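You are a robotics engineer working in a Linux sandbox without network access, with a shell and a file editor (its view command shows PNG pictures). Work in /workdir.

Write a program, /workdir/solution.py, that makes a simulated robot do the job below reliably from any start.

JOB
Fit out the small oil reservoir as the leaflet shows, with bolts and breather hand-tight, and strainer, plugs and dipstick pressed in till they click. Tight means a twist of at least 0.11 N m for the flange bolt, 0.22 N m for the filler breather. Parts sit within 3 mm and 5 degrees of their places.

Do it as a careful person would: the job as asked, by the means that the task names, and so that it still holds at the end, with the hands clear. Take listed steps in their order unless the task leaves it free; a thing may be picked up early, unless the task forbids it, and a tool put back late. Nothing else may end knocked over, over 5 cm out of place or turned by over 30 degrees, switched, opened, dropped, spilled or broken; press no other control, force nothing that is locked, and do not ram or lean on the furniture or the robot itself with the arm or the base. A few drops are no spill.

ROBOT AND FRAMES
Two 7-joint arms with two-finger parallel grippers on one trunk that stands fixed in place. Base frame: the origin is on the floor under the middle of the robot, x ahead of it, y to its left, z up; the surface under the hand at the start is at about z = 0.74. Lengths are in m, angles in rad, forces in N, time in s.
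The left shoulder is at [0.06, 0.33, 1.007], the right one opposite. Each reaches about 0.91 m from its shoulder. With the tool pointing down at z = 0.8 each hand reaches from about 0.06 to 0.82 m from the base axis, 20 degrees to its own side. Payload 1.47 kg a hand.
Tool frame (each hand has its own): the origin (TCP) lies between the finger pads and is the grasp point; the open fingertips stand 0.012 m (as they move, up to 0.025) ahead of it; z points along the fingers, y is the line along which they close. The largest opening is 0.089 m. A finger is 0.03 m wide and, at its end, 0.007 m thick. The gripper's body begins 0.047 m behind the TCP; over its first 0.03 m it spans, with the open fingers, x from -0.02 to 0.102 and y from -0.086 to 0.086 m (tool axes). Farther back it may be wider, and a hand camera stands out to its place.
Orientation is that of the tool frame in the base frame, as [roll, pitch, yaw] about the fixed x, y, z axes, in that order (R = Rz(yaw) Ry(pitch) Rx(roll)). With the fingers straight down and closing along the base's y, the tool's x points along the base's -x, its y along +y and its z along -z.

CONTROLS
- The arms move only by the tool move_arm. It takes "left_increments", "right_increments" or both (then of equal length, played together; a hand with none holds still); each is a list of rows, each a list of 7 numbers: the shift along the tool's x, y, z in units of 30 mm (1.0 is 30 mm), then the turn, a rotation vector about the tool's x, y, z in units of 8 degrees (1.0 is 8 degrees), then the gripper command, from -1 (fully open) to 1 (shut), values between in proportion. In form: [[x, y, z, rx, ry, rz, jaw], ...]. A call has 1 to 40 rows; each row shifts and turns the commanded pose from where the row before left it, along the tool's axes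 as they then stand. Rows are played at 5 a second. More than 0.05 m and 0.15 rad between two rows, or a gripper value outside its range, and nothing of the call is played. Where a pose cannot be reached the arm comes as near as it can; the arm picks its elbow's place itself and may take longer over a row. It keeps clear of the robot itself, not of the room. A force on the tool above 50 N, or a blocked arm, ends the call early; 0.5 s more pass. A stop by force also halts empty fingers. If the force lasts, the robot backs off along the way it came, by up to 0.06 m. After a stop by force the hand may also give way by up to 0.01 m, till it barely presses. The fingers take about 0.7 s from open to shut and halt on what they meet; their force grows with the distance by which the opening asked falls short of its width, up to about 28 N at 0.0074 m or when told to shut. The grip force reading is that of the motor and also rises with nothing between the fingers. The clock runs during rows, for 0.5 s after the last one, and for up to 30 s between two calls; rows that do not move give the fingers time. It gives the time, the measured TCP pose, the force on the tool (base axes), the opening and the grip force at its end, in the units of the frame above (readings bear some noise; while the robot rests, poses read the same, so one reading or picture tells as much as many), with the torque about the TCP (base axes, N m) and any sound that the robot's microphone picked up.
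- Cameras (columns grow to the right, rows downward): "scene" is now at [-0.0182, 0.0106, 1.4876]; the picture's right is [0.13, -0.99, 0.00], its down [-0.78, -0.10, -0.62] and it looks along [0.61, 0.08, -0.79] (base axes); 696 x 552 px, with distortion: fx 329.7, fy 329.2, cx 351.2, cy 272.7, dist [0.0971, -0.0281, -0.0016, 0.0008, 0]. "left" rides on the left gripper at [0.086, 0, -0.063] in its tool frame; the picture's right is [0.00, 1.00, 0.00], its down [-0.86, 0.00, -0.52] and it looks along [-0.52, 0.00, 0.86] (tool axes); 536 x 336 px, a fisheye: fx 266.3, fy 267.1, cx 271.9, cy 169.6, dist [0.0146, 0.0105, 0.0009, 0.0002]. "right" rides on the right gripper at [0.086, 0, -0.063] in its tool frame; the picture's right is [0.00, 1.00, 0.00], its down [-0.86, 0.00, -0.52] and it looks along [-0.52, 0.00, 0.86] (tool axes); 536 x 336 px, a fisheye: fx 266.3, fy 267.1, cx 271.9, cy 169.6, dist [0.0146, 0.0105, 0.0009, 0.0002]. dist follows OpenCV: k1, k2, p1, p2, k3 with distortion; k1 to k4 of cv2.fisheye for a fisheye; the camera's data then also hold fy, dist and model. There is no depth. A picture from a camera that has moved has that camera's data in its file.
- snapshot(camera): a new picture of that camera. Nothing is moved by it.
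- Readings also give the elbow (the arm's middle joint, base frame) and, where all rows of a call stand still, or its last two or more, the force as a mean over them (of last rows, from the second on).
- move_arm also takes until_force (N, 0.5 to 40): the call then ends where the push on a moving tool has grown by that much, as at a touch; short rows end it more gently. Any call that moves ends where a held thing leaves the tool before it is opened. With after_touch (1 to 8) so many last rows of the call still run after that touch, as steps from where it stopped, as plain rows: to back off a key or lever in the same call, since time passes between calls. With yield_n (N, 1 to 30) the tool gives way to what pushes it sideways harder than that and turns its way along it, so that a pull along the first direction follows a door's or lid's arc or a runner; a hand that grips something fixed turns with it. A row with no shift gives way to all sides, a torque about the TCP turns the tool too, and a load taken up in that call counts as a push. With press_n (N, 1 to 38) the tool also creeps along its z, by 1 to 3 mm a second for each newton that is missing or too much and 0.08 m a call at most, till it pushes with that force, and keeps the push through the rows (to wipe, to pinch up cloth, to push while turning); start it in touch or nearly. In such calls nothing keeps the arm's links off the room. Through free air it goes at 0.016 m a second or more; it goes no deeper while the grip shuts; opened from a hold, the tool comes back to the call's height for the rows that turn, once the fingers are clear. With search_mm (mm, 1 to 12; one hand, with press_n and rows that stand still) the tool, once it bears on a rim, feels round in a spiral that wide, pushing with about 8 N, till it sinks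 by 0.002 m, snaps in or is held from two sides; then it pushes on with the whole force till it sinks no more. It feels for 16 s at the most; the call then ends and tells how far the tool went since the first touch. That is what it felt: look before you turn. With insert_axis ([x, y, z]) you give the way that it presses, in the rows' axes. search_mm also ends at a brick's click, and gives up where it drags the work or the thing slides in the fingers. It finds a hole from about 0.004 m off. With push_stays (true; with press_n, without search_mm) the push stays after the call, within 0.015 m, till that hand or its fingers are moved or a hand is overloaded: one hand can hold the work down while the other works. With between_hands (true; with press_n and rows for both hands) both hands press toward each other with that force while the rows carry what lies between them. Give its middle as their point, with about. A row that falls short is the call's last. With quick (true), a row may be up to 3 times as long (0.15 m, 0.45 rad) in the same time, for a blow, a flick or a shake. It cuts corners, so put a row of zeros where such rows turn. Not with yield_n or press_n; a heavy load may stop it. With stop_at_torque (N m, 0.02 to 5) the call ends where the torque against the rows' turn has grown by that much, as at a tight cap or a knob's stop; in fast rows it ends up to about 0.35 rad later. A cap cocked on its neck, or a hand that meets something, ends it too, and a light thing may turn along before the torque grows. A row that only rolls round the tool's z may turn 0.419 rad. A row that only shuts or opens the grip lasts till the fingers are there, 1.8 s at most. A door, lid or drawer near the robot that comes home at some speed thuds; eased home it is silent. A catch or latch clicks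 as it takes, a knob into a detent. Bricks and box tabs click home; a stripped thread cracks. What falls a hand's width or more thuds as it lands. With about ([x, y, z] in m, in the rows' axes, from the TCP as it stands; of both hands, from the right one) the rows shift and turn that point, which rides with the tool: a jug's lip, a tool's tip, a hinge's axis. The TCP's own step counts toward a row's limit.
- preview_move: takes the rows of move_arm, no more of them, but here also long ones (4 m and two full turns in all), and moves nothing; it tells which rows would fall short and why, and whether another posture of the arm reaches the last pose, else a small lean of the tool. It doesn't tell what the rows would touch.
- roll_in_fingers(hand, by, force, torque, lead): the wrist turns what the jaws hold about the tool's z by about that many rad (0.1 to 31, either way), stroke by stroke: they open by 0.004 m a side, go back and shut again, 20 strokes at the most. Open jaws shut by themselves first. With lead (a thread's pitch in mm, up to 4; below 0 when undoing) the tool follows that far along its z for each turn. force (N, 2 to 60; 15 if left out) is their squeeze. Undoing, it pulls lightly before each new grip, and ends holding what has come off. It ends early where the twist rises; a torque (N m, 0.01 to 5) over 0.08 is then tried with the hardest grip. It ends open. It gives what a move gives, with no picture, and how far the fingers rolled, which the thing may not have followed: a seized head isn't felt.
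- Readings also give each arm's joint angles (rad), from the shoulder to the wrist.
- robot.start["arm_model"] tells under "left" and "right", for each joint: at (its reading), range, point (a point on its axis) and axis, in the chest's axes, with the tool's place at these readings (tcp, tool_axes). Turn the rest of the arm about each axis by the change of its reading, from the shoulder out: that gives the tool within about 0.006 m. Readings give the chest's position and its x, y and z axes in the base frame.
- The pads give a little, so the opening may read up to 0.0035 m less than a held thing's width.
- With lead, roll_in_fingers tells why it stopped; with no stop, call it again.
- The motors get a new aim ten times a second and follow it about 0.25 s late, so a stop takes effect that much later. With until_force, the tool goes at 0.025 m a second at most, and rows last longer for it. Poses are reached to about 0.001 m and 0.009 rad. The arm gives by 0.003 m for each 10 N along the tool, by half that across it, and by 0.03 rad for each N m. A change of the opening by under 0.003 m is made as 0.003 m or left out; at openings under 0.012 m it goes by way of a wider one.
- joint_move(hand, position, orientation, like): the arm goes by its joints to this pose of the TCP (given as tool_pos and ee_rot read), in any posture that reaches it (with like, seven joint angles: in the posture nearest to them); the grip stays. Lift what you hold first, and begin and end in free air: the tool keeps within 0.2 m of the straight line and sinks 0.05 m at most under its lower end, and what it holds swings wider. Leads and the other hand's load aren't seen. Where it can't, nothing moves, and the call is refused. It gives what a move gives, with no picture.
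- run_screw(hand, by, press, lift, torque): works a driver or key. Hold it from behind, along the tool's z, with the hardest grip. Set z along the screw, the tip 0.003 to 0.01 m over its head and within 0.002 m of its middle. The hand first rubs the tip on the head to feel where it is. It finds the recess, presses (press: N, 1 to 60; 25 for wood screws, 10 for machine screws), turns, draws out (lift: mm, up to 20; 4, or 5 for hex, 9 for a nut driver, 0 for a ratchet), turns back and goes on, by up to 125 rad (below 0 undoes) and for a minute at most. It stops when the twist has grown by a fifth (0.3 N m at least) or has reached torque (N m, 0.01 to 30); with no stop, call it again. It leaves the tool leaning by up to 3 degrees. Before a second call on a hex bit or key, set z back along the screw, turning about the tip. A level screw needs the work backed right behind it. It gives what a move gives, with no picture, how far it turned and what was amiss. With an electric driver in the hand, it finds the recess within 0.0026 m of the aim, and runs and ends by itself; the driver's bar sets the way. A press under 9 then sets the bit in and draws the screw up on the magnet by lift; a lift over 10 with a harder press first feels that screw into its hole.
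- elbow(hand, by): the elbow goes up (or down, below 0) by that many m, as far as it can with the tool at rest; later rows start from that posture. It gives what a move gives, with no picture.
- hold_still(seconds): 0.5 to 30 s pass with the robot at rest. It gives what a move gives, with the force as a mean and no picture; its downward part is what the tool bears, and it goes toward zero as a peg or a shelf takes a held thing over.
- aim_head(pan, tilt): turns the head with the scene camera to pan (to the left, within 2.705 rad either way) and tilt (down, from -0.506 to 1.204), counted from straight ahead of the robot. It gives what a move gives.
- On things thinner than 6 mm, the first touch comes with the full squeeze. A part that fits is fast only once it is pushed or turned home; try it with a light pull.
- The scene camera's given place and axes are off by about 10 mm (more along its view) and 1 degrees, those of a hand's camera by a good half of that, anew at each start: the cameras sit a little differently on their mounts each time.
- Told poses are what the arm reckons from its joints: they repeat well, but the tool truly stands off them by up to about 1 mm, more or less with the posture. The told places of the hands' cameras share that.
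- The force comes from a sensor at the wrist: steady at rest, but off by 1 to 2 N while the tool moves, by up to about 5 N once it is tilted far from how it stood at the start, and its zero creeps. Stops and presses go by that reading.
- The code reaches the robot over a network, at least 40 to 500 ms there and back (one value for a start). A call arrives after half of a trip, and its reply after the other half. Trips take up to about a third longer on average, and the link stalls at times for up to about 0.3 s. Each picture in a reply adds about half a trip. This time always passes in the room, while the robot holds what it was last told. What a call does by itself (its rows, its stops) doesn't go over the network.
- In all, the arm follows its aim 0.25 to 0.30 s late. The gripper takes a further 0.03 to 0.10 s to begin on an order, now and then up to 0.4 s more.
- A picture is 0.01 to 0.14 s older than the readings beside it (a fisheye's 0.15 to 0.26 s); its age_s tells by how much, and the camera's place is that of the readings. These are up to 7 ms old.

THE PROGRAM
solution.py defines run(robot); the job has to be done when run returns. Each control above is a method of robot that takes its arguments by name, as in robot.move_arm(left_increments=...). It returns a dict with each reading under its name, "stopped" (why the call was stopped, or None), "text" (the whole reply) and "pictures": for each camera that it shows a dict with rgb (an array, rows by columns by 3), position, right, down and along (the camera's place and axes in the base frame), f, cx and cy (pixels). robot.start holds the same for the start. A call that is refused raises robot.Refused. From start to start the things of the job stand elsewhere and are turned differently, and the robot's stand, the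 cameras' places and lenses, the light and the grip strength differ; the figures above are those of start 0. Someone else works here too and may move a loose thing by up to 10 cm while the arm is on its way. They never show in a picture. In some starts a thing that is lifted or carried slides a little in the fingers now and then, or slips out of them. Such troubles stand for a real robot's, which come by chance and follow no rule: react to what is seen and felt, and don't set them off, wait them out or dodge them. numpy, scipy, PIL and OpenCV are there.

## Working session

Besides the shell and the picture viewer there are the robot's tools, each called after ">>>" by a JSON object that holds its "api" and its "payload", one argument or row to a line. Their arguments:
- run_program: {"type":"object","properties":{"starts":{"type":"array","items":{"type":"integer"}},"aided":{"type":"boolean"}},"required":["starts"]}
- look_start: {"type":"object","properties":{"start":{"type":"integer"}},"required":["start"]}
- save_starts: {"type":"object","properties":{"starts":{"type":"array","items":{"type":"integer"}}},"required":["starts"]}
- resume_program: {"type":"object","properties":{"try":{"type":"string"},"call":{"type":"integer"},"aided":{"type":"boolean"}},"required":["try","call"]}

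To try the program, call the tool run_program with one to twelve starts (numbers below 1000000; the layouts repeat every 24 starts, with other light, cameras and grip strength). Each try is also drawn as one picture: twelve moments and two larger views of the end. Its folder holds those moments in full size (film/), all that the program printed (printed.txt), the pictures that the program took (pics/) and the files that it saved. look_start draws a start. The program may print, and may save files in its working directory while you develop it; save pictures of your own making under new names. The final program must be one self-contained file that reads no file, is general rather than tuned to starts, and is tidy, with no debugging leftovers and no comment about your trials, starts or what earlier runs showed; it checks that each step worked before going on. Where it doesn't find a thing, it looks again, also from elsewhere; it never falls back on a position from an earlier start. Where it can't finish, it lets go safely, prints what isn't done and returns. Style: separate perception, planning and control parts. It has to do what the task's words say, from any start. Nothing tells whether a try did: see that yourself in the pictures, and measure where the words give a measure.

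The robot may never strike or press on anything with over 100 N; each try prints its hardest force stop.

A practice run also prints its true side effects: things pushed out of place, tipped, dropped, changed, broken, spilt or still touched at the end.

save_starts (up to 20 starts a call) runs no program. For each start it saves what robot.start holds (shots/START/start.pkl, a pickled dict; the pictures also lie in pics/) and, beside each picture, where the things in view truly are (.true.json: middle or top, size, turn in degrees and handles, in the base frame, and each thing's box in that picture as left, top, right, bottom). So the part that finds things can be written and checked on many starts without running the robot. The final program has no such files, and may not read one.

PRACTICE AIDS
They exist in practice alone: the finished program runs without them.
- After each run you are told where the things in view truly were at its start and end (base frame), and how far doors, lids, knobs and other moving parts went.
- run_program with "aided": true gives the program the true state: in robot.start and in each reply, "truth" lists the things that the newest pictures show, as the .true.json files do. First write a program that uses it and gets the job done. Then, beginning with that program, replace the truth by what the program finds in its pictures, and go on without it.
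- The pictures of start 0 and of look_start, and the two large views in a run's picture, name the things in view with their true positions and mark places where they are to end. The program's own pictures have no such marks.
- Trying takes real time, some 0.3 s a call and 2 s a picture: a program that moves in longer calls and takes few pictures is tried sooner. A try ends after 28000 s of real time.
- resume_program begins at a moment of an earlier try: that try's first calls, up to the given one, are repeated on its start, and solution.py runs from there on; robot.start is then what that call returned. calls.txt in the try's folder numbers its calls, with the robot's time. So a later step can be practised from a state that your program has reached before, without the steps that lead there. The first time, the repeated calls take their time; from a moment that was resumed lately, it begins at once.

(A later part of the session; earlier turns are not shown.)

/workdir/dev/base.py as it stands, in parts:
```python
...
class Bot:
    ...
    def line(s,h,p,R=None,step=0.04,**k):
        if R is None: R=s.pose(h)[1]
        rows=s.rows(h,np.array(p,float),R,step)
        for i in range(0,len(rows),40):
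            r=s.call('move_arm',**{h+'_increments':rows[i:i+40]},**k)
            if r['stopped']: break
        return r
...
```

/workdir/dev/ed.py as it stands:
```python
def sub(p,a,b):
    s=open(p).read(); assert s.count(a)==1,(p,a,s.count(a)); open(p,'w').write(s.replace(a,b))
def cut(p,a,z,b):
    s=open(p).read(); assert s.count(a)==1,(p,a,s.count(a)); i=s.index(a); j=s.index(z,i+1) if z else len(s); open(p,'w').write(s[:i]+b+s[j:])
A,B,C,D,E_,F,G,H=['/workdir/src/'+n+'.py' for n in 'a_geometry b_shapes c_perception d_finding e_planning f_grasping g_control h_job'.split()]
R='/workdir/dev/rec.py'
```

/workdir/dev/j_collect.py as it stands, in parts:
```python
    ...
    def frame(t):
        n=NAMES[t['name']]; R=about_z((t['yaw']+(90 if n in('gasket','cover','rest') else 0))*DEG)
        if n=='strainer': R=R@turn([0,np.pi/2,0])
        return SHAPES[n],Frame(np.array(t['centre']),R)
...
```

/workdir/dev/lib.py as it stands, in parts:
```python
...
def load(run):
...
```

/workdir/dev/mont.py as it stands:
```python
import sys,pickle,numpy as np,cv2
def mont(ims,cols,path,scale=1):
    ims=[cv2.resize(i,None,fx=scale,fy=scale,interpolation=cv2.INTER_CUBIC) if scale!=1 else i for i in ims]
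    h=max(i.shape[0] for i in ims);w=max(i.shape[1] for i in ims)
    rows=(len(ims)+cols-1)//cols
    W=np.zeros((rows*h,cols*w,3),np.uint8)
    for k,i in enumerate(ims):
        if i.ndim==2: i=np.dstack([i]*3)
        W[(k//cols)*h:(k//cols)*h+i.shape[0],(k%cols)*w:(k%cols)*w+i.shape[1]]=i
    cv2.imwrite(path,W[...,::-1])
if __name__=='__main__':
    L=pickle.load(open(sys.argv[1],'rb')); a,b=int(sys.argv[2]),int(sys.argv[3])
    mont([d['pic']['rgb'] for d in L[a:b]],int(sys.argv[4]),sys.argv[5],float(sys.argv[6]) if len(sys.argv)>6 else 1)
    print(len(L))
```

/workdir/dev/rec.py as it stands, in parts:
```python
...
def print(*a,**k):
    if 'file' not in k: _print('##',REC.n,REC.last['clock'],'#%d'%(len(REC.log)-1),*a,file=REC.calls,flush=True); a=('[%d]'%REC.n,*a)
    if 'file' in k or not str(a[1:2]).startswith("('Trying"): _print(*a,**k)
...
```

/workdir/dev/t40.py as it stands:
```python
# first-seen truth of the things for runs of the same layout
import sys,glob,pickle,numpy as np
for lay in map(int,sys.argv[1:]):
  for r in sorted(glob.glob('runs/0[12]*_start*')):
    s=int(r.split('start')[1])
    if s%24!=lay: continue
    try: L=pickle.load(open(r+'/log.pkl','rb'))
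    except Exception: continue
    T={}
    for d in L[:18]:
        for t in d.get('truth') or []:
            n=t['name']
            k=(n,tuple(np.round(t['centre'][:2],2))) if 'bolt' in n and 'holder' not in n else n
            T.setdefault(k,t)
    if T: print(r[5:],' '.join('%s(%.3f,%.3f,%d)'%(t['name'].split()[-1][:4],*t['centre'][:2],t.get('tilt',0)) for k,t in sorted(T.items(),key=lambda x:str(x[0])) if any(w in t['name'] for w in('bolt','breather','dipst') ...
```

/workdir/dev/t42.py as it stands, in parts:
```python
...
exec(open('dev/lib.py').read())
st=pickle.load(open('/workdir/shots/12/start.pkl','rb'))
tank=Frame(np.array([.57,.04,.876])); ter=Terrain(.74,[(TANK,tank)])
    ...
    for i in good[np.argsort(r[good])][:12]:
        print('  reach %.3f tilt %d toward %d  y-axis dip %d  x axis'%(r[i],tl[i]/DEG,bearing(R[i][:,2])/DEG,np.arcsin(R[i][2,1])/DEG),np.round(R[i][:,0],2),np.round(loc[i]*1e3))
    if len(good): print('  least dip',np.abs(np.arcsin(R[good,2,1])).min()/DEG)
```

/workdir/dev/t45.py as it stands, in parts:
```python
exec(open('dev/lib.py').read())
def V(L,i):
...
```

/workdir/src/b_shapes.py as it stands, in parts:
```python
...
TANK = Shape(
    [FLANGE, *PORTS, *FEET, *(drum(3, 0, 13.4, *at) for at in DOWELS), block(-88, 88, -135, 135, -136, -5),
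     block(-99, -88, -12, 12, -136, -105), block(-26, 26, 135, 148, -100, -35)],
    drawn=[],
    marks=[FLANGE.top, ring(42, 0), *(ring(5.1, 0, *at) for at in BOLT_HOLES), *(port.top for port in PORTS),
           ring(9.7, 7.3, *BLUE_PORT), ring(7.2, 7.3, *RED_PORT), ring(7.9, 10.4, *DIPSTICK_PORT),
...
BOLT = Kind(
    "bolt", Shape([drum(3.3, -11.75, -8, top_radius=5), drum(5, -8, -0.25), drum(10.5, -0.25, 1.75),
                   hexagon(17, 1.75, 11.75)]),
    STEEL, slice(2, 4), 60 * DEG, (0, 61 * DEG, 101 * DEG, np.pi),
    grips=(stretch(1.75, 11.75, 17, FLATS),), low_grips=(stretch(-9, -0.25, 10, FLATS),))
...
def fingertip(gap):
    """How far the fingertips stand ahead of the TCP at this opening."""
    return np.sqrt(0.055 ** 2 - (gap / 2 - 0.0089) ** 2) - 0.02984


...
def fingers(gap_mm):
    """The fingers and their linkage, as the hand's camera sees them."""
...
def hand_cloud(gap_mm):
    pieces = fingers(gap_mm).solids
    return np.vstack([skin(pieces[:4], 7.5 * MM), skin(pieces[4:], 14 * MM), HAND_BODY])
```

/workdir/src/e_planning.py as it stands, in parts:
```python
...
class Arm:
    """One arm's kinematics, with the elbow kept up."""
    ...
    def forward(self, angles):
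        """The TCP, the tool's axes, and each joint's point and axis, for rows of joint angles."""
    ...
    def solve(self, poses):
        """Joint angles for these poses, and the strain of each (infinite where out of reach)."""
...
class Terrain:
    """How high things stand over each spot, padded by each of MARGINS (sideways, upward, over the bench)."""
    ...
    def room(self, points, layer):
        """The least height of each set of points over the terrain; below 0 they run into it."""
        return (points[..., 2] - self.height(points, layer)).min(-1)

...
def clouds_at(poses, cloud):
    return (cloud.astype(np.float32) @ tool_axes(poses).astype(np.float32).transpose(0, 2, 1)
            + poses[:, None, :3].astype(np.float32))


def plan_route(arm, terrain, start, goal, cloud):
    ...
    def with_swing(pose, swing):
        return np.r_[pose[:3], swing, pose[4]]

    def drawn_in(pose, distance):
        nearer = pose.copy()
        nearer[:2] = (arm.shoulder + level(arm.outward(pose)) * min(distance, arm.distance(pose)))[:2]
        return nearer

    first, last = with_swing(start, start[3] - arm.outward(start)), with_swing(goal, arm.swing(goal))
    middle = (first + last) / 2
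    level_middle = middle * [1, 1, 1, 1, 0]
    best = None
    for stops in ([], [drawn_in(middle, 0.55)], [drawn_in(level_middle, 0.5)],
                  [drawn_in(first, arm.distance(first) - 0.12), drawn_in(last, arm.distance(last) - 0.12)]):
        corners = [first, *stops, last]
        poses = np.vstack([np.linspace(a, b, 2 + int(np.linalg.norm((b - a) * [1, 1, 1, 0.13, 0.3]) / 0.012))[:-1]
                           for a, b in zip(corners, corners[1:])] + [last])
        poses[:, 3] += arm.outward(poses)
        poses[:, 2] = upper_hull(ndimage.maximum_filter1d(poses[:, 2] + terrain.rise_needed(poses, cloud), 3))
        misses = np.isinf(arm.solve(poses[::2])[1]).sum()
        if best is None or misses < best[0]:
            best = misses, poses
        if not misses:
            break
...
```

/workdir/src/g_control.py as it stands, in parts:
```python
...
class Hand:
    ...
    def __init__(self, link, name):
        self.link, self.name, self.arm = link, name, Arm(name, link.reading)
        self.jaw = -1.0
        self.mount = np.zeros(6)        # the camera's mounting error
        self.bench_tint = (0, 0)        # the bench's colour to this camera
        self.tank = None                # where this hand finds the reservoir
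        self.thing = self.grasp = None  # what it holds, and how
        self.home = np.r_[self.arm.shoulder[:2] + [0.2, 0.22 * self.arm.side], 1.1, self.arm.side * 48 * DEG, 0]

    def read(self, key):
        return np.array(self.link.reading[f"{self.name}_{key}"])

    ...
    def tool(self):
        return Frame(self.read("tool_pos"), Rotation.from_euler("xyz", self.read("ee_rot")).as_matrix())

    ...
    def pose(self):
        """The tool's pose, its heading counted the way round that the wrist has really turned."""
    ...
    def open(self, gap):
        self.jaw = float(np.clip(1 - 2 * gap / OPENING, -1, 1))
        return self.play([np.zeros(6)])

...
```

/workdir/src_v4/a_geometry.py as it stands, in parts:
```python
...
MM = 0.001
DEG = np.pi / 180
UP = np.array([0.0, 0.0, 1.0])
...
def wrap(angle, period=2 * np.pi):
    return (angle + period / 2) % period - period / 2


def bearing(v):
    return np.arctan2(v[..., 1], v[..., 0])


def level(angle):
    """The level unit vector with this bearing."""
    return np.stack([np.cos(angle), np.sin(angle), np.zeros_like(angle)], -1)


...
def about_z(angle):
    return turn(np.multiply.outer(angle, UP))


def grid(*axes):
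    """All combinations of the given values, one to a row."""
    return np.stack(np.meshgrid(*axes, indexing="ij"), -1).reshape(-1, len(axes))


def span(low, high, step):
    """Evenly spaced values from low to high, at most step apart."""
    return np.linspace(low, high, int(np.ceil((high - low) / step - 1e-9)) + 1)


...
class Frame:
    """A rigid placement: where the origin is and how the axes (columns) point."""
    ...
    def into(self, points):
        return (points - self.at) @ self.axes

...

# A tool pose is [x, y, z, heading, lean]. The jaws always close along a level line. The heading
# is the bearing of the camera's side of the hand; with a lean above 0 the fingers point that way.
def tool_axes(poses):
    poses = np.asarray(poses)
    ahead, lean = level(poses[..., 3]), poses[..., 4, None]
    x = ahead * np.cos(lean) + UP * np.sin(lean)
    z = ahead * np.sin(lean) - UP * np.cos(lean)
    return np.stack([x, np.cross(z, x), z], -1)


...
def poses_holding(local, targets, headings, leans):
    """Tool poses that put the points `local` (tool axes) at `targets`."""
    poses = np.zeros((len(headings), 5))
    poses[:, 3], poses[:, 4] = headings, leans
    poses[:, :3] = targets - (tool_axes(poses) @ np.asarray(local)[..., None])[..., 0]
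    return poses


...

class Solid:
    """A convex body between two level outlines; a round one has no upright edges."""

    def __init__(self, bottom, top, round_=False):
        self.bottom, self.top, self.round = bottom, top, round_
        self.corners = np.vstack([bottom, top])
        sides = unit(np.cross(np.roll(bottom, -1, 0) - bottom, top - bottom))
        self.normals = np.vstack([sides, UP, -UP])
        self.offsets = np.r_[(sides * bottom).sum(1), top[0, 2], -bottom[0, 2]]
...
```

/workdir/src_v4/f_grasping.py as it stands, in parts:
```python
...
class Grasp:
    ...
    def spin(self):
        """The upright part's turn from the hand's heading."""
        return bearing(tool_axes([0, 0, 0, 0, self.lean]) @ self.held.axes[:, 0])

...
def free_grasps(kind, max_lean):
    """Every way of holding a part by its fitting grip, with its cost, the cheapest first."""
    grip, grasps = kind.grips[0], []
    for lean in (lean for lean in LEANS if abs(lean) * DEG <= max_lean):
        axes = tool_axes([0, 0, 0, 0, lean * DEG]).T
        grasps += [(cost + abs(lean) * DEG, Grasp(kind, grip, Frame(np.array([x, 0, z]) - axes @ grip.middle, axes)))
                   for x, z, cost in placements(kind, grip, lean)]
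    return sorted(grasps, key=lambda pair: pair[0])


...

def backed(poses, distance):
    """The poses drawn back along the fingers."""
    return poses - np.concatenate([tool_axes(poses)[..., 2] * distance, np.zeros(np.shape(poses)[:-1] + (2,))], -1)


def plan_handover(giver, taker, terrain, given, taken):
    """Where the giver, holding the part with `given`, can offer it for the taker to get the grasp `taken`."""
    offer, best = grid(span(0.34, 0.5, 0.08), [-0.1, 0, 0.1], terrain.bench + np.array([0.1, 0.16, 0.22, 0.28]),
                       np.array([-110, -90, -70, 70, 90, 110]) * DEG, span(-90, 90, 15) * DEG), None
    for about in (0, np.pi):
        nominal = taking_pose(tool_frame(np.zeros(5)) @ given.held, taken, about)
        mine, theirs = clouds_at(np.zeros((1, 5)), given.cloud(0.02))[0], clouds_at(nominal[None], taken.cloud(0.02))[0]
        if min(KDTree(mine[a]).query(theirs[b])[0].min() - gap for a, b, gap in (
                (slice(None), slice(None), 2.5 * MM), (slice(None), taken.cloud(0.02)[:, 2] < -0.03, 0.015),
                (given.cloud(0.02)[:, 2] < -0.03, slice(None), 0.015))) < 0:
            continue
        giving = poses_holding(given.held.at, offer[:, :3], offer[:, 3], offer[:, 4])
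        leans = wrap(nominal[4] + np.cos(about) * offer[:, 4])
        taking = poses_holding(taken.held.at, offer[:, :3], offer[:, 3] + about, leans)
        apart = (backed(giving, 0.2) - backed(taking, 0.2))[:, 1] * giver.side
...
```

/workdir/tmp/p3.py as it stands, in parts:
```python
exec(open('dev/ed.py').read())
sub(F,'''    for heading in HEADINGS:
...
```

```bash
cd /workdir && cat > dev/t44.py <<'EOF'
# off-centre level grabs near the far wall of layout 12
exec(open('dev/lib.py').read())
st=pickle.load(open('/workdir/shots/12/start.pkl','rb')); arms=[Arm(n,st) for n in('left','right')]
tank=Frame(np.array([.57,.04,.876])); ter=Terrain(.74,[(TANK,tank)])
P=np.array([.676,-.029,.7585])
for aside in (0,15,-15,30,-30):
    gap=min(89,2*abs(aside)+29)
    G=grid(span(-180,175,5)*DEG,span(-30,60,2.5)*DEG,[-.013,-.009,0,.009,.013],[.002,.006,.012])
    poses=poses_holding(np.c_[G[:,2],np.full(len(G),aside*MM),fingertip(gap*MM)-G[:,3]],P,G[:,0],G[:,1])
    ok=np.concatenate([ter.room(clouds_at(poses[i:i+3000],hand_cloud(gap)),0)>=0 for i in range(0,len(G),3000)])
    o=np.flatnonzero(ok)
    R=tool_axes(poses[o]); z=R[...,2]; c=poses[o,:3]-.247*z; d=arms[1].shoulder-c; al=(d*z).sum(-1); rad=np.sqrt((d*d).sum(-1)-al**2); r=np.hypot(al,rad-.076)
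    print(aside,len(o))
    for i in np.argsort(r)[:4]: print('   reach %.3f'%r[i],np.round(G[o[i]]/[DEG,DEG,MM,MM]),arms[1].solve(poses[o[[i]]])[1])
EOF
OMP_NUM_THREADS=1 python3 dev/t44.py
```

```text
0 489
   reach 0.674 [-25. -18. -13.   2.] [inf]
   reach 0.674 [-30. -20. -13.   6.] [inf]
   reach 0.674 [-35. -22. -13.   2.] [inf]
   reach 0.675 [-30. -20. -13.   2.] [inf]
15 366
   reach 0.671 [-30. -15. -13.   2.] [inf]
   reach 0.675 [-25. -15. -13.   6.] [inf]
   reach 0.676 [-25. -15. -13.   2.] [inf]
   reach 0.677 [-30. -18. -13.   6.] [inf]
-15 366
   reach 0.680 [  0. -15. -13.   2.] [inf]
   reach 0.681 [-10. -18. -13.   2.] [inf]
   reach 0.684 [  5. -15. -13.   2.] [inf]
   reach 0.685 [-15. -20. -13.   2.] [inf]
30 345
   reach 0.676 [-25. -12. -13.  12.] [inf]
   reach 0.677 [-25. -12. -13.   6.] [inf]
   reach 0.678 [-25. -12. -13.   2.] [inf]
   reach 0.680 [-20. -12. -13.   2.] [inf]
-30 318
   reach 0.677 [ 20. -12. -13.   2.] [inf]
   reach 0.678 [ 25. -12. -13.  12.] [inf]
   reach 0.679 [ 25. -12. -13.   6.] [inf]
   reach 0.680 [ 25. -12. -13.   2.] [inf]
```

```bash
cd /workdir && cp -r src src_v5 && cat > tmp/e1.py <<'EOF'
exec(open('dev/ed.py').read())
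cut(A,"# A tool pose is [x, y, z, heading, lean].","class Solid:",'''# A tool pose is [x, y, z, heading, lean, roll]. The heading is the bearing of the camera's side of
# the hand; with a lean above 0 the fingers point that way. Without roll the jaws close along a level line.

def way_up(poses):
    """Upward as nearly as can be between the jaws."""
    roll = poses[..., 5, None]
    return UP * np.cos(roll) + level(poses[..., 3] - np.pi / 2) * np.sin(roll)


def tool_axes(poses):
    poses = np.asarray(poses)
    ahead, up, lean = level(poses[..., 3]), way_up(poses), poses[..., 4, None]
    x = ahead * np.cos(lean) + up * np.sin(lean)
    z = ahead * np.sin(lean) - up * np.cos(lean)
    return np.stack([x, np.cross(z, x), z], -1)


def tool_frame(pose):
    return Frame(np.array(pose[:3], float), tool_axes(pose))


def pose_of(frame):
    across = frame.axes[:, 1]
    heading = wrap(bearing(across) + np.pi / 2)
    lean = np.arctan2(frame.axis @ level(heading), -frame.axis @ np.cross(across, level(heading)))
    return np.r_[frame.at, heading, lean, -np.arcsin(across[2])]


def poses_holding(local, targets, headings, leans, rolls=0):
    """Tool poses that put the points `local` (tool axes) at `targets`."""
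    poses = np.zeros((len(headings), 6))
    poses[:, 3], poses[:, 4], poses[:, 5] = headings, leans, rolls
    poses[:, :3] = targets - (tool_axes(poses) @ np.asarray(local)[..., None])[..., 0]
    return poses


def shifted(poses, shifts):
    return poses + np.concatenate([shifts, np.zeros_like(shifts)], -1)


def raised(poses, height):
    return shifted(poses, way_up(poses) * height)


def backed(poses, distance):
    """The poses drawn back along the fingers."""
    return shifted(poses, -tool_axes(poses)[..., 2] * distance)


''')
sub(E_,"return np.r_[pose[:3], swing, pose[4]]","return np.r_[pose[:3], swing, pose[4:]]")
sub(E_,"middle * [1, 1, 1, 1, 0]","middle * [1, 1, 1, 1, 0, 0]")
sub(E_,"[1, 1, 1, 0.13, 0.3]","[1, 1, 1, 0.13, 0.3, 0.3]")
sub(F,"tool_axes([0, 0, 0, 0, self.lean])","tool_axes([0, 0, 0, 0, self.lean, 0])")
sub(F,"tool_axes([0, 0, 0, 0, lean * DEG])","tool_axes([0, 0, 0, 0, lean * DEG, 0])")
cut(F,"def backed(poses, distance):","def plan_handover","")
sub(F,"tool_frame(np.zeros(5))","tool_frame(np.zeros(6))")
sub(F,"np.zeros((1, 5))","np.zeros((1, 6))")
sub(G,"self.arm.side * 48 * DEG, 0]","self.arm.side * 48 * DEG, 0, 0]")
EOF
python3 tmp/e1.py && cat > dev/t45.py <<'EOF'
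# general grabs with a pad-contact model
exec(open('dev/lib.py').read())
st=pickle.load(open('/workdir/shots/12/start.pkl','rb')); arms=[Arm(n,st) for n in('left','right')]
tank=Frame(np.array([.57,.04,.876])); ter=Terrain(.74,[(TANK,tank)])
kind=BOLT; frame=Frame(np.array([.676,-.029,.74+.01175]),about_z(float(sys.argv[1])*DEG))
surf=np.vstack([np.linspace(s.bottom,s.top,2+int((s.top[0,2]-s.bottom[0,2])/.003)).reshape(-1,3) for s in kind.shape.solids]); print(len(surf))
mid=frame.out(kind.anchor); P=frame.out(surf)-mid
out=[]
for h in span(-180,170,10)*DEG:
  G=grid([h],span(-30,60,10)*DEG,span(-55,55,5)*DEG)
  R=tool_axes(np.c_[np.zeros((len(G),3)),G]); L=(P@R).astype('f4')
  for x in(-.012,-.008,0,.008,.012):
    for d in span(0.002,.014,.002):
        ins=np.minimum(.015-np.abs(L[...,0]+x),d-L[...,2]); y=L[...,1]
        lo,hi=np.where(ins>.002,y,1).min(1),np.where(ins>.002,y,-1).max(1)
        lo2,hi2=np.where(ins>-.001,y,1).min(1),np.where(ins>-.001,y,-1).max(1)
        ok=(hi-lo>.008)&(lo-lo2<.001)&(hi2-hi<.001)
        for i in np.flatnonzero(ok):
            a=L[i][(ins[i]>.002)&(y[i]<lo[i]+.0005)].mean(0); b=L[i][(ins[i]>.002)&(y[i]>hi[i]-.0005)].mean(0)
            skew=np.arccos((b-a)[1]/np.linalg.norm(b-a))
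            if skew<35*DEG: out.append((*G[i],x,d,hi2[i]-lo2[i],(hi2[i]+lo2[i])/2,skew))
out=np.array(out); print(len(out))
for slack in(.004,.006,.008):
  res=[]
  for w in np.unique(np.round(out[:,5]/MM)):
    o=out[np.round(out[:,5]/MM)==w]; g=int(w+slack/MM)
    poses=poses_holding(np.c_[o[:,3],-o[:,6],fingertip(g*MM)-o[:,4]],mid,o[:,0],o[:,1],o[:,2])
    room=np.concatenate([ter.room(clouds_at(poses[i:i+3000],hand_cloud(g)),0) for i in range(0,len(o),3000)])
    k=np.flatnonzero(room>=0)
    if len(k):
        s=arms[1].solve(poses[k])[1]; res+=[(*o[i],room[i],t) for i,t in zip(k,s) if np.isfinite(t)]
  res=np.array(res); print('slack',slack,len(res))
  if len(res):
    for r in res[np.argsort(res[:,7]+res[:,9])][:14]: print('  h,l,r,x,d,w,mid,skew,room,strain',np.round(r/[DEG,DEG,DEG,MM,MM,MM,MM,DEG,MM,1],1))
EOF
OMP_NUM_THREADS=1 python3 dev/t45.py 0
```

```text
232
205799
slack 0.004 1
  h,l,r,x,d,w,mid,skew,room,strain [ 40.   10.   40.  -12.    4.   23.1   0.3   9.    1.4   0.6]
slack 0.006 1
  h,l,r,x,d,w,mid,skew,room,strain [ 40.   10.   40.  -12.    4.   23.1   0.3   9.    0.8   0.6]
slack 0.008 1
  h,l,r,x,d,w,mid,skew,room,strain [ 40.   10.   40.  -12.    4.   23.1   0.3   9.    0.1   0.6]
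```

```bash
cd /workdir && sed -e 's/span(-180,170,10)\*DEG/span(-20,80,5)*DEG/; s/span(-30,60,10)\*DEG,span(-55,55,5)\*DEG/span(-20,60,5)*DEG,span(10,55,2.5)*DEG/; s/(-.012,-.008,0,.008,.012)/(-.014,-.012,-.008,0)/; s/span(0.002,.014,.002)/span(0.001,.008,.001)/; s/for slack in(.004,.006,.008)/for slack in(.005,)/; s/\[:14\]/[:60]/' dev/t45.py > dev/t45b.py && OMP_NUM_THREADS=1 python3 dev/t45b.py 0
```

```text
232
106749
slack 0.005 61
  h,l,r,x,d,w,mid,skew,room,strain [ 35.   10.   37.5 -12.    6.   23.4   0.3   6.8   0.1   0.1]
  h,l,r,x,d,w,mid,skew,room,strain [ 35.   10.   37.5 -12.    5.   23.4   0.3   6.8   0.9   0.1]
  h,l,r,x,d,w,mid,skew,room,strain [ 35.   10.   37.5 -12.    4.   23.4   0.3   6.8   1.7   0.1]
  h,l,r,x,d,w,mid,skew,room,strain [ 40.   15.   40.  -14.    5.   23.1   0.3   9.    0.6   0.1]
  h,l,r,x,d,w,mid,skew,room,strain [ 15.    0.   45.  -14.    3.   20.8   1.2  14.3   1.    0. ]
  h,l,r,x,d,w,mid,skew,room,strain [ 15.    0.   45.  -14.    4.   20.8   1.2  14.3   0.3   0. ]
  h,l,r,x,d,w,mid,skew,room,strain [ 35.   10.   40.  -12.    5.   23.2   0.3   9.2   0.3   0.2]
  h,l,r,x,d,w,mid,skew,room,strain [ 35.   10.   40.  -12.    4.   23.2   0.3   9.2   1.1   0.2]
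  h,l,r,x,d,w,mid,skew,room,strain [ -5.   -5.   50.  -14.    1.   16.5   3.1  21.4   0.1   0. ]
  h,l,r,x,d,w,mid,skew,room,strain [  5.    0.   52.5 -14.    1.   15.4   3.4  22.    0.    0. ]
  h,l,r,x,d,w,mid,skew,room,strain [  5.    0.   50.  -14.    1.   15.4   3.6  22.2   1.7   0. ]
  h,l,r,x,d,w,mid,skew,room,strain [ 40.   15.   42.5 -14.    5.   23.    0.3  11.5   0.    0.2]
  h,l,r,x,d,w,mid,skew,room,strain [  0.    0.   50.  -14.    1.   15.9   3.4  24.6   1.5   0. ]
  h,l,r,x,d,w,mid,skew,room,strain [30.   5.  40.  -8.   5.  23.3  0.2  9.3  0.2  0.3]
  h,l,r,x,d,w,mid,skew,room,strain [30.   5.  40.  -8.   4.  23.3  0.2  9.3  1.   0.3]
  h,l,r,x,d,w,mid,skew,room,strain [ 10.    5.   50.  -14.    1.   14.8   3.9  25.4   1.4   0. ]
  h,l,r,x,d,w,mid,skew,room,strain [ 40.   10.   35.  -14.    3.   23.4   0.3   4.6   3.4   0.4]
  h,l,r,x,d,w,mid,skew,room,strain [ 10.    5.   47.5 -14.    1.   14.8   4.1  25.9   1.8   0. ]
  h,l,r,x,d,w,mid,skew,room,strain [ 20.   10.   50.  -14.    1.   13.8   4.4  26.2   1.3   0. ]
  h,l,r,x,d,w,mid,skew,room,strain [ -5.   -5.   50.  -12.    1.   16.5   3.1  27.1   0.2   0. ]
  h,l,r,x,d,w,mid,skew,room,strain [  0.    0.   50.  -12.    1.   15.9   3.4  27.6   1.5   0. ]
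  h,l,r,x,d,w,mid,skew,room,strain [  5.    0.   52.5 -12.    1.   15.4   3.4  27.8   0.    0. ]
  h,l,r,x,d,w,mid,skew,room,strain [  5.    0.   50.  -12.    1.   15.4   3.6  27.8   1.7   0. ]
  h,l,r,x,d,w,mid,skew,room,strain [ 15.    5.   52.5 -14.    1.   14.3   4.   28.    0.1   0. ]
  h,l,r,x,d,w,mid,skew,room,strain [ 10.    5.   50.  -12.    1.   14.8   3.9  28.4   1.3   0. ]
  h,l,r,x,d,w,mid,skew,room,strain [ 15.   10.   50.  -14.    1.   14.3   4.2  28.5   1.5   0. ]
  h,l,r,x,d,w,mid,skew,room,strain [ 15.    5.   50.  -14.    1.   14.3   4.2  28.5   1.6   0. ]
  h,l,r,x,d,w,mid,skew,room,strain [ 25.   15.   50.  -14.    1.   13.3   4.7  29.1   1.5   0. ]
  h,l,r,x,d,w,mid,skew,room,strain [ 15.   10.   47.5 -14.    1.   14.2   4.4  29.2   2.    0. ]
  h,l,r,x,d,w,mid,skew,room,strain [ 35.   20.   50.  -14.    1.   12.3   5.2  29.8   1.5   0. ]
  h,l,r,x,d,w,mid,skew,room,strain [ 25.   15.   47.5 -14.    1.   13.1   4.9  30.2   1.9   0. ]
  h,l,r,x,d,w,mid,skew,room,strain [ 0.  -5.  50.  -8.   1.  15.9  3.4 30.5  0.2  0. ]
  h,l,r,x,d,w,mid,skew,room,strain [ 35.   20.   47.5 -14.    1.   12.1   5.4  31.4   1.8   0. ]
  h,l,r,x,d,w,mid,skew,room,strain [ 10.    5.   47.5 -12.    1.   14.8   4.1  31.4   1.7   0. ]
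  h,l,r,x,d,w,mid,skew,room,strain [ 15.    5.   50.  -12.    1.   14.3   4.2  31.5   1.5   0. ]
  h,l,r,x,d,w,mid,skew,room,strain [ 20.   10.   50.  -12.    1.   13.8   4.4  31.6   1.1   0. ]
  h,l,r,x,d,w,mid,skew,room,strain [ 30.    5.   40.  -12.    4.   23.3   0.2   9.9   1.3   0.4]
  h,l,r,x,d,w,mid,skew,room,strain [ 30.   20.   50.  -14.    1.   12.8   4.9  32.    1.3   0. ]
  h,l,r,x,d,w,mid,skew,room,strain [ 30.   15.   50.  -14.    1.   12.8   4.9  32.    1.3   0. ]
  h,l,r,x,d,w,mid,skew,room,strain [ 25.   15.   50.  -12.    1.   13.3   4.7  32.    1.1   0. ]
  h,l,r,x,d,w,mid,skew,room,strain [ 40.   25.   50.  -14.    1.   11.9   5.4  32.4   1.2   0. ]
  h,l,r,x,d,w,mid,skew,room,strain [ 35.   20.   50.  -12.    1.   12.3   5.2  32.4   1.    0. ]
  h,l,r,x,d,w,mid,skew,room,strain [ 5.   0.  52.5 -8.   1.  15.4  3.4 33.7  0.   0. ]
  h,l,r,x,d,w,mid,skew,room,strain [ 5.   0.  50.  -8.   1.  15.4  3.6 33.7  1.7  0. ]
  h,l,r,x,d,w,mid,skew,room,strain [ 35.   20.   47.5 -12.    1.   12.1   5.4  33.9   1.4   0. ]
  h,l,r,x,d,w,mid,skew,room,strain [15.   5.  50.  -8.   1.  14.3  4.2 34.6  1.2  0. ]
  h,l,r,x,d,w,mid,skew,room,strain [20.  10.  50.  -8.   1.  13.8  4.4 34.6  0.7  0. ]
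  h,l,r,x,d,w,mid,skew,room,strain [ 50.   30.   47.5 -14.    1.   10.8   6.1  34.9   1.7   0. ]
  h,l,r,x,d,w,mid,skew,room,strain [ 40.   10.   37.5 -14.    6.   23.3   0.3   6.8   0.4   0.5]
  h,l,r,x,d,w,mid,skew,room,strain [ 40.   10.   37.5 -14.    5.   23.3   0.3   6.8   1.2   0.5]
  h,l,r,x,d,w,mid,skew,room,strain [ 40.   10.   37.5 -14.    4.   23.3   0.3   6.8   2.    0.5]
  h,l,r,x,d,w,mid,skew,room,strain [ 45.   25.   50.  -14.    1.   11.5   5.6  32.9   1.3   0.1]
  h,l,r,x,d,w,mid,skew,room,strain [  0.  -15.   32.5 -12.    1.   22.5   0.8   3.4   0.1   0.6]
  h,l,r,x,d,w,mid,skew,room,strain [ 15.   -5.   42.5 -14.    2.   20.9   1.3  12.8   0.4   0.6]
  h,l,r,x,d,w,mid,skew,room,strain [ 40.   10.   40.  -12.    5.   23.1   0.3   9.    0.3   0.6]
  h,l,r,x,d,w,mid,skew,room,strain [ 40.   10.   40.  -12.    4.   23.1   0.3   9.    1.1   0.6]
  h,l,r,x,d,w,mid,skew,room,strain [25.   0.  42.5 -8.   5.  23.   0.2 11.8  0.1  0.6]
  h,l,r,x,d,w,mid,skew,room,strain [ 40.   10.   40.  -14.    5.   23.1   0.3   9.1   0.6   0.7]
  h,l,r,x,d,w,mid,skew,room,strain [ 40.   10.   40.  -14.    4.   23.1   0.3   9.1   1.3   0.7]
  h,l,r,x,d,w,mid,skew,room,strain [ 60.   35.   47.5 -12.    1.   10.2   6.4  34.1   1.    0.3]
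```

```bash
cd /workdir && grep '^##' runs/026_start145/trace.txt | grep -E "Trying|plan|Giving|Not fitted|CUT" | cut -c1-200 | head -60; cat dev/tr.sh
```

```text
## 78 202.6 #18 plan strainer left 0.0 0.217 True True 0.302 err [0.2, 0.2, -0.2] tilt 90/90
## 124 314.3 #25 plan gasket left 0.0 0.363 False True 0.326 err [0.4, 0.9, 0.4] tilt 0/0
## 152 366.5 #31 plan cover right 0.0 0.054 False True 0.021 err [0.2, -0.3, 0.8] tilt 0/0
## 185 436.8 #37 plan bolt right 5.0 2.519 False False shift err [0.6, 0.6, 0.2] tilt 146/146
## 190 452.4 #38 Trying again: something has moved round the bolt.
## 201 473.6 #40 plan bolt right 0.0 0.387 False True 0.302 err [0.6, 0.8, -0.4] tilt 0/0
## 284 683.5 #47 plan bolt left -5.0 0.93 False True 0.411 err [0.5, 0.1, 0.1] tilt 0/0
## 297 719.3 #49 Trying again: the bolt has slipped out of the fingers.
## 414 949.8 #78 plan bolt right -10.0 3.236 False True 0.477 err [-0.1, 0.7, -0.9] tilt 0/0
## 416 963.4 #78 Trying again: the right arm did not get there: it fell short.
## 533 1197.3 #107 plan bolt right 52.0 2.702 True True 1.248 err [0.7, 0.3, -0.1] tilt 146/146
## 616 1411.4 #116 Trying again: no way to take the bolt was found.
## 735 1656.8 #145 plan bolt right -10.0 3.257 False True 0.477 err [0.3, 0.8, -0.7] tilt 0/0
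## 746 1688.7 #147 Trying again: the right arm did not get there: it fell short.
## 875 1937.6 #179 Trying again: the bolt is not where it was.
## 998 2188.5 #211 Trying again: the bolt is not where it was.
## 1116 2425.6 #240 Trying again: the bolt is not where it was.
## 1201 2601.5 #262 CUT OFF
#!/bin/bash
# tr.sh RUNDIRSUFFIX from to [width]
awk -v a=$2 -v b=$3 '{n=($1=="##")?$2:$1} n>=a && n<=b' $(ls -d /workdir/runs/*_start$1 | tail -1)/trace.txt | sed -e 's/move_ //; s/, /,/g' | cut -c1-${4:-210}
```

```bash
cd /workdir && diff -rq src src_v5; dev/tr.sh 145 412 418 260; dev/tr.sh 145 735 748 260; dev/tr.sh 145 183 190 240
```

```text
Files src/a_geometry.py and src_v5/a_geometry.py differ
Files src/e_planning.py and src_v5/e_planning.py differ
Files src/f_grasping.py and src_v5/f_grasping.py differ
Files src/g_control.py and src_v5/g_control.py differ
412 snapshot right #77 
413 949.8 r 26  [0.6852,-0.0716,0.9264] [3.137,-0.002,1.712] F [-0.3,0.9,-0.7] T [-0.11,-0.07,0.02] g 0.0888 q [-0.0,1.0,1.0,0.9,-0.8,1.5,-1.0]  
414 snapshot right #78 
## 414 949.8 #78 measured bolt 0.786 0.501
## 414 949.8 #78 plan bolt right -10.0 3.236 False True 0.477 err [-0.1,0.7,-0.9] tilt 0/0
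415 959.3 r 1  [0.6852,-0.0717,0.9263] [3.137,-0.002,1.711] F [-0.4,0.8,-0.7] T [-0.09,-0.09,0.02] g 0.0888 q [-0.0,1.0,1.0,0.9,-0.8,1.5,-1.0]  
416 963.4 r 16  [0.6925,-0.1252,0.9049] [3.138,0.168,0.049] F [-0.1,0.4,-0.5] T [-0.05,-0.03,0.04] g 0.0888 q [0.2,1.2,0.6,0.4,-0.5,1.8,0.4] {'right hand out of reach,approached as far as the arm can': 'row 15 (row 15: the arm is stretched; short by 0.009 m an
## 416 963.4 #78 Trying again: the right arm did not get there: it fell short.
417 964.5 r 1  [0.6927,-0.1256,0.9051] [3.138,0.168,0.049] F [-0.4,0.9,-0.7] T [-0.11,-0.06,0.04] g 0.0888 q [0.2,1.2,0.6,0.4,-0.5,1.8,0.4]  
418 965.7 r 7  [0.6916,-0.1257,0.9113] [-3.138,0.168,0.05] F [-0.3,0.0,-0.6] T [0.02,-0.04,0.03] g 0.0888 q [0.2,1.2,0.6,0.4,-0.5,1.8,0.4] {'right hand out of reach,approached as far as the arm can': 'row 2 (row 2: the arm is stretched; short by 0.007 m and 0.
735 snapshot right #145 
## 735 1656.8 #145 measured bolt 0.826 0.493
## 735 1656.8 #145 plan bolt right -10.0 3.257 False True 0.477 err [0.3,0.8,-0.7] tilt 0/0
736 1666.2 r 1  [0.6802,-0.179,0.927] [-3.138,-0.005,-1.782] F [-0.4,0.9,-0.4] T [-0.13,-0.07,0.01] g 0.0888 q [0.3,0.6,-0.0,1.3,0.0,1.2,2.0]  
737 1670.2 r 17  [0.695,-0.1279,0.9021] [-3.14,0.171,-0.04] F [-0.9,1.1,-0.4] T [-0.16,-0.12,0.04] g 0.0888 q [0.2,1.1,0.2,0.4,-0.1,1.7,0.4] {'right hand out of reach,approached as far as the arm can': 'row 16 (row 16: the arm is stretched; short by 0.007 m an
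738 1674.6 r 18 {'until_force': 6} [0.7015,-0.1251,0.8315] [-3.139,0.173,0.003] F [-0.5,0.8,-0.5] T [-0.12,-0.06,0.02] g 0.0888 q [0.2,1.1,0.2,0.6,-0.1,1.5,0.3]  
739 snapshot right #146 
740 1676.6 r 1  [0.7016,-0.125,0.8317] [-3.139,0.173,0.003] F [-0.5,0.8,-0.5] T [-0.13,-0.06,0.02] g 0.0367 q [0.2,1.1,0.2,0.6,-0.1,1.5,0.3]  PART bolt [0.692,-0.126,0.752] [4.3,1.2,80.2] tilt 0
741 1681.6 r 21 {'until_force': 4} [0.7023,-0.1254,0.7811] [3.135,0.171,0.01] F [-0.5,0.7,-0.3] T [-0.11,-0.06,0.03] g 0.0364 q [0.2,1.2,0.2,0.7,-0.1,1.4,0.3]  PART bolt [0.692,-0.126,0.752] [-5.2,0.3,30.4] tilt 0
742 1682.9 r 2  [0.7012,-0.1254,0.781] [-3.14,0.173,0.004] F [-0.5,0.8,-0.4] T [-0.11,-0.06,0.03] g 0.0364 q [0.2,1.2,0.2,0.7,-0.1,1.4,0.3]  PART bolt [0.692,-0.126,0.752] [-4.1,0.6,30.2] tilt 0
743 1684.4 r 1  [0.7013,-0.1254,0.7812] [-3.14,0.171,0.004] F [-0.5,0.9,-0.4] T [-0.1,-0.07,0.02] g 0.0168 q [0.2,1.2,0.2,0.7,-0.1,1.4,0.3]  PART bolt [0.692,-0.126,0.752] [-4.2,0.6,30.4] tilt 1
744 snapshot right #147 gripped
## 744 1684.4 #147 gripped [-3.7,0.0,30.6] -10.0
745 1687.0 r 7  [0.7016,-0.1254,0.8212] [-3.138,0.18,0.003] F [-0.5,0.8,-0.8] T [-0.11,-0.07,0.03] g 0.0168 q [0.2,1.2,0.2,0.6,-0.1,1.5,0.3]  PART bolt [0.692,-0.126,0.792] [-4.2,0.7,30.4] tilt 1
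746 1688.7 r 7  [0.6998,-0.1253,0.8703] [3.136,0.174,0.002] F [-0.4,0.9,-0.5] T [-0.13,-0.07,0.03] g 0.0168 q [0.3,1.2,0.2,0.4,-0.1,1.7,0.3] {'right hand out of reach,approached as far as the arm can': 'row 4 (row 4: the arm is stretched; short by 0.024 m and 
## 746 1688.7 #147 Trying again: the right arm did not get there: it fell short.
747 1690.0 r 6  [0.698,-0.1269,0.8838] [-3.136,0.173,0.004] F [-1.1,1.3,-0.1] T [-0.19,-0.18,0.04] g 0.0168 q [0.3,1.1,0.1,0.5,-0.0,1.7,0.3] {'right hand out of reach,approached as far as the arm can': 'row 2 (row 2: the arm is stretched; short by 0.008 m and 
748 1691.2 r 1  [0.6979,-0.1267,0.8833] [-3.136,0.173,0.004] F [-0.4,0.8,-0.6] T [-0.12,-0.05,0.03] g 0.0281 q [0.3,1.1,0.1,0.5,-0.0,1.7,0.3] {'heard': 'thud'} PART bolt [0.621,-0.107,0.882] [-75.5,-19.9,14.6] tilt 0
183 434.6 r 27  [0.613,-0.3194,0.8316] [3.14,0.258,-2.4] F [-0.1,0.7,0.0] T [-0.08,-0.03,-0.01] g 0.0888 q [-0.2,0.4,0.2,2.1,0.2,0.6,2.2]  
184 436.8 r 7 {'until_force': 6} [0.6133,-0.3187,0.8181] [-3.138,0.263,-2.407] F [-0.1,0.6,-0.1] T [-0.07,-0.04,0.0] g 0.0888 q [-0.2,0.4,0.2,2.1,0.2,0.5,2.2]  
185 snapshot right #37 
## 185 436.8 #37 measured bolt 0.913 0.415
## 185 436.8 #37 plan bolt right 5.0 2.519 False False shift err [0.6,0.6,0.2] tilt 146/146
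186 443.3 r 1  [0.6133,-0.3187,0.8182] [-3.138,0.263,-2.407] F [-0.2,0.7,-0.2] T [-0.07,-0.06,-0.01] g 0.0888 q [-0.2,0.4,0.2,2.1,0.2,0.5,2.2]  
187 445.4 r 6  [0.6131,-0.319,0.8908] [3.135,0.265,-2.41] F [-0.1,0.7,-0.1] T [-0.07,-0.04,-0.01] g 0.0888 q [-0.2,0.2,0.2,2.0,0.2,0.7,2.2]  
188 450.4 r 21  [0.6242,-0.3075,0.8345] [3.14,-0.087,0.003] F [-0.4,0.7,0.0] T [-0.09,-0.09,0.01] g 0.0888 q [-0.4,0.5,0.5,1.9,-0.3,0.7,0.2]  
189 452.4 r 6 {'until_force': 6} [0.6235,-0.3075,0.8235] [3.14,-0.087,0.002] F [-0.3,0.5,0.0] T [-0.05,-0.07,0.02] g 0.0888 q [-0.4,0.5,0.4,1.9,-0.3,0.7,0.2]  
190 snapshot right #38 
## 190 452.4 #38 Trying again: something has moved round the bolt.
```

```bash
cd /workdir && cat > tmp/q.py <<'EOF'
exec(open('dev/lib.py').read())
st=pickle.load(open('/workdir/shots/12/start.pkl','rb'))
for n in('left','right'):
    a=Arm(n,st); print(a.tool.into(a.points)); print(np.linalg.norm(np.diff(a.points,axis=0),axis=1), np.linalg.norm(a.points[3]-a.points[1]),np.linalg.norm(a.points[5]-a.points[3]), np.linalg.norm(a.points[1]-a.points[0]))
    for q in (.4,.467,.5,.62,.8,1.0):
        J=a.forward(np.array([[0,.3,0,q,0,1.1,0]]))[2][0]; print(q,np.linalg.norm(J[5]-J[0]))
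EOF
OMP_NUM_THREADS=1 python3 tmp/q.py; grep '^##' runs/026_start154/trace.txt | grep -E "Trying|plan|Giving|Not fitted|CUT" | cut -c1-170 | head -20
```

```text
[[ 0.3391  0.0959  0.0606]
 [ 0.3391  0.0959  0.0606]
 [ 0.3638  0.2913 -0.1563]
 [ 0.3228  0.2696 -0.1806]
 [ 0.0537  0.0538 -0.2469]
 [ 0.0537  0.0538 -0.2469]
 [ 0.0001 -0.     -0.1498]]
[0.     0.293  0.0524 0.3512 0.     0.1233] 0.2976661384840406 0.35123524880057244 0.0
0.4 0.6489022878437364
0.467 0.6485369699621686
0.5 0.6480913102695267
0.62 0.6449950066632592
0.8 0.636034430374101
1.0 0.6200893287533251
[[ 0.3219 -0.243   0.082 ]
 [ 0.3219 -0.243   0.082 ]
 [ 0.3727 -0.2969 -0.2014]
 [ 0.3328 -0.2656 -0.2146]
 [ 0.0591 -0.0479 -0.2467]
 [ 0.0591 -0.0479 -0.2467]
 [ 0.0001 -0.     -0.1497]]
[0.     0.293  0.0525 0.3512 0.     0.1232] 0.29766298056694923 0.35117981149263117 0.0
0.4 0.6488434314184177
0.467 0.6484782287635917
0.5 0.6480326466824409
0.62 0.6449367408182711
0.8 0.6359770971395253
1.0 0.6200334926392043
## 77 217.9 #18 plan strainer left 0.0 0.226 True True 0.54 err [0.7, -0.5, 0.2] tilt 90/90
## 123 338.0 #25 plan gasket left 0.0 0.38 False True 0.332 err [0.7, -0.5, 0.8] tilt 0/0
## 152 401.7 #31 plan cover left 0.0 0.054 False True 0.033 err [0.8, -1.0, 0.9] tilt 0/0
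## 181 464.4 #37 plan bolt right 0.0 0.385 False True 0.301 err [-0.8, 0.0, -0.0] tilt 0/0
## 245 623.4 #44 plan bolt right 0.0 0.389 False True 0.303 err [-0.3, 0.3, -0.6] tilt 0/0
## 309 787.9 #51 plan bolt left 0.0 0.445 False True 0.304 err [-0.1, -0.4, -0.2] tilt 0/0
## 380 967.2 #58 Trying again: the bolt is not where it was.
## 399 1018.4 #63 plan bolt left 0.0 0.523 True True 1.05 err [0.5, -0.5, -0.3] tilt 180/180
## 413 1058.2 #65 Trying again: the bolt has slipped out of the fingers.
## 521 1279.5 #92 Trying again: no bolt is in sight.
## 628 1496.7 #119 Trying again: no bolt is in sight.
## 734 1719.8 #146 Trying again: no bolt is in sight.
## 839 1940.0 #173 Trying again: no bolt is in sight.
## 944 2156.5 #200 Trying again: no bolt is in sight.
## 1050 2375.0 #227 Trying again: no bolt is in sight.
## 1156 2598.3 #254 Trying again: no bolt is in sight.
## 1157 2601.9 #254 CUT OFF
```

```bash
cd /workdir && dev/tr.sh 154 400 416 250; python3 dev/t40.py 10 | tail -1
```

```text
400 1028.0 r 6  [0.4056,-0.2367,0.9033] [3.141,-0.002,0.262] F [0.3,0.3,-1.1] T [-0.04,0.05,-0.03] g 0.089 q [0.1,-0.3,0.2,2.5,0.1,0.9,-0.1]  
401 1031.5 r 13  [0.2598,-0.5492,1.1002] [-3.14,-0.002,-0.842] F [0.6,0.5,-0.9] T [-0.06,0.09,-0.04] g 0.089 q [-0.5,-0.6,-0.2,2.2,-0.1,1.6,0.2]  
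402 1033.2 joint r 0  [0.2596,-0.5497,1.1001] [-3.14,0.0,-0.84] F [0.5,0.5,-0.7] T [-0.07,0.08,-0.03] g 0.089 q [-0.8,-0.6,-0.0,2.2,-0.0,1.5,0.0]  
403 1034.7 l 1  [0.2602,0.5499,1.1005] [3.142,0.0,0.839] F [-0.1,0.0,0.9] T [0.01,-0.02,0.04] g 0.089 q [-0.8,-0.6,-0.0,2.2,-0.0,1.5,0.0]  
404 1040.7 l 25  [0.4075,-0.2358,0.8317] [-3.138,0.0,-1.361] F [-0.1,0.1,0.6] T [0.01,-0.02,0.03] g 0.089 q [0.6,0.9,0.7,1.2,-0.6,1.2,-0.1]  
405 1042.3 l 3 {'until_force': 6} [0.4099,-0.2356,0.83] [3.136,0.002,-1.37] F [-0.3,0.1,0.8] T [-0.01,-0.06,0.03] g 0.089 q [0.6,0.9,0.7,1.2,-0.6,1.2,-0.1]  
406 snapshot left #64 
407 1044.5 l 1  [0.4099,-0.2355,0.83] [3.136,0.002,-1.37] F [-0.1,0.3,0.7] T [-0.04,-0.03,0.04] g 0.0301 q [0.6,0.9,0.7,1.2,-0.6,1.2,-0.1]  PART bolt [0.409,-0.235,0.752] [-0.5,0.3,78.0] tilt 180
408 1049.7 l 21 {'until_force': 4} [0.4103,-0.2358,0.7788] [-3.138,0.0,-1.361] F [-0.1,0.2,0.8] T [-0.02,-0.02,0.05] g 0.0301 q [0.6,1.0,0.7,1.2,-0.6,1.1,-0.0]  PART bolt [0.409,-0.235,0.752] [-1.1,1.2,26.8] tilt 180
409 1051.0 l 2  [0.4093,-0.2357,0.779] [-3.138,0.0,-1.361] F [-0.2,0.0,0.9] T [0.02,-0.03,0.04] g 0.0301 q [0.6,1.0,0.7,1.2,-0.6,1.1,-0.0]  PART bolt [0.409,-0.235,0.752] [-0.7,0.2,27.0] tilt 180
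410 1052.6 l 1  [0.4094,-0.2357,0.779] [-3.138,0.0,-1.361] F [-0.1,0.0,0.8] T [0.02,-0.03,0.04] g 0.0083 q [0.6,1.0,0.7,1.2,-0.6,1.1,-0.0]  PART bolt [0.409,-0.235,0.752] [-0.8,0.3,27.0] tilt 180
411 snapshot left #65 gripped
## 411 1052.6 #65 gripped [-0.2,0.0,26.9] 180.0
412 1055.5 l 7  [0.4098,-0.2349,0.8187] [3.136,0.0,-1.361] F [-0.1,-0.1,0.5] T [0.02,-0.04,0.03] g 0.0083 q [0.6,1.0,0.7,1.2,-0.6,1.2,-0.1]  PART bolt [0.41,-0.234,0.792] [-0.8,-0.5,26.7] tilt 179
413 1058.2 l 32  [0.4131,-0.1297,0.8883] [3.138,0.459,-0.534] F [-0.1,0.2,0.8] T [-0.01,-0.08,0.04] g 0.0 q [0.6,1.0,0.6,0.9,-0.2,1.8,0.5] {'stopped': 'stopped in row 10 (left hand): the held thing left the tool; the comma','heard': 'thud'} PART bolt
## 413 1058.2 #65 Trying again: the bolt has slipped out of the fingers.
414 1059.6 l 1  [0.4132,-0.1294,0.8882] [3.138,0.461,-0.538] F [-0.1,0.0,0.7] T [-0.02,-0.07,0.04] g 0.0109 q [0.6,1.0,0.6,0.9,-0.2,1.8,0.5] {'heard': 'thud'} PART bolt [0.569,-0.007,0.882] [66.4,-184.8,-26.7] tilt 0
415 1062.0 l 7  [0.4131,-0.1296,0.9386] [3.138,0.461,-0.538] F [0.0,-0.2,0.7] T [0.02,-0.05,0.03] g 0.0109 q [0.6,1.0,0.6,0.7,-0.2,1.9,0.5]  PART bolt [0.569,-0.007,0.882] [88.8,-185.2,18.4] tilt 0
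416 1063.3 l 2  [0.4132,-0.1295,0.9413] [-3.137,0.463,-0.534] F [0.0,0.2,1.0] T [-0.04,-0.06,0.05] g 0.0109 q [0.7,1.0,0.5,0.7,-0.2,2.0,0.5]  PART bolt [0.569,-0.007,0.882] [90.7,-184.6,21.9] tilt 0
026_start154 bolt(0.404,-0.287,0) bolt(0.444,-0.014,0) bolt(0.540,-0.413,0) bolt(0.582,-0.375,0) hold(0.500,-0.255,0) dips(0.620,-0.161,0) stan(0.620,-0.161,0) brea(0.757,-0.313,0)
```

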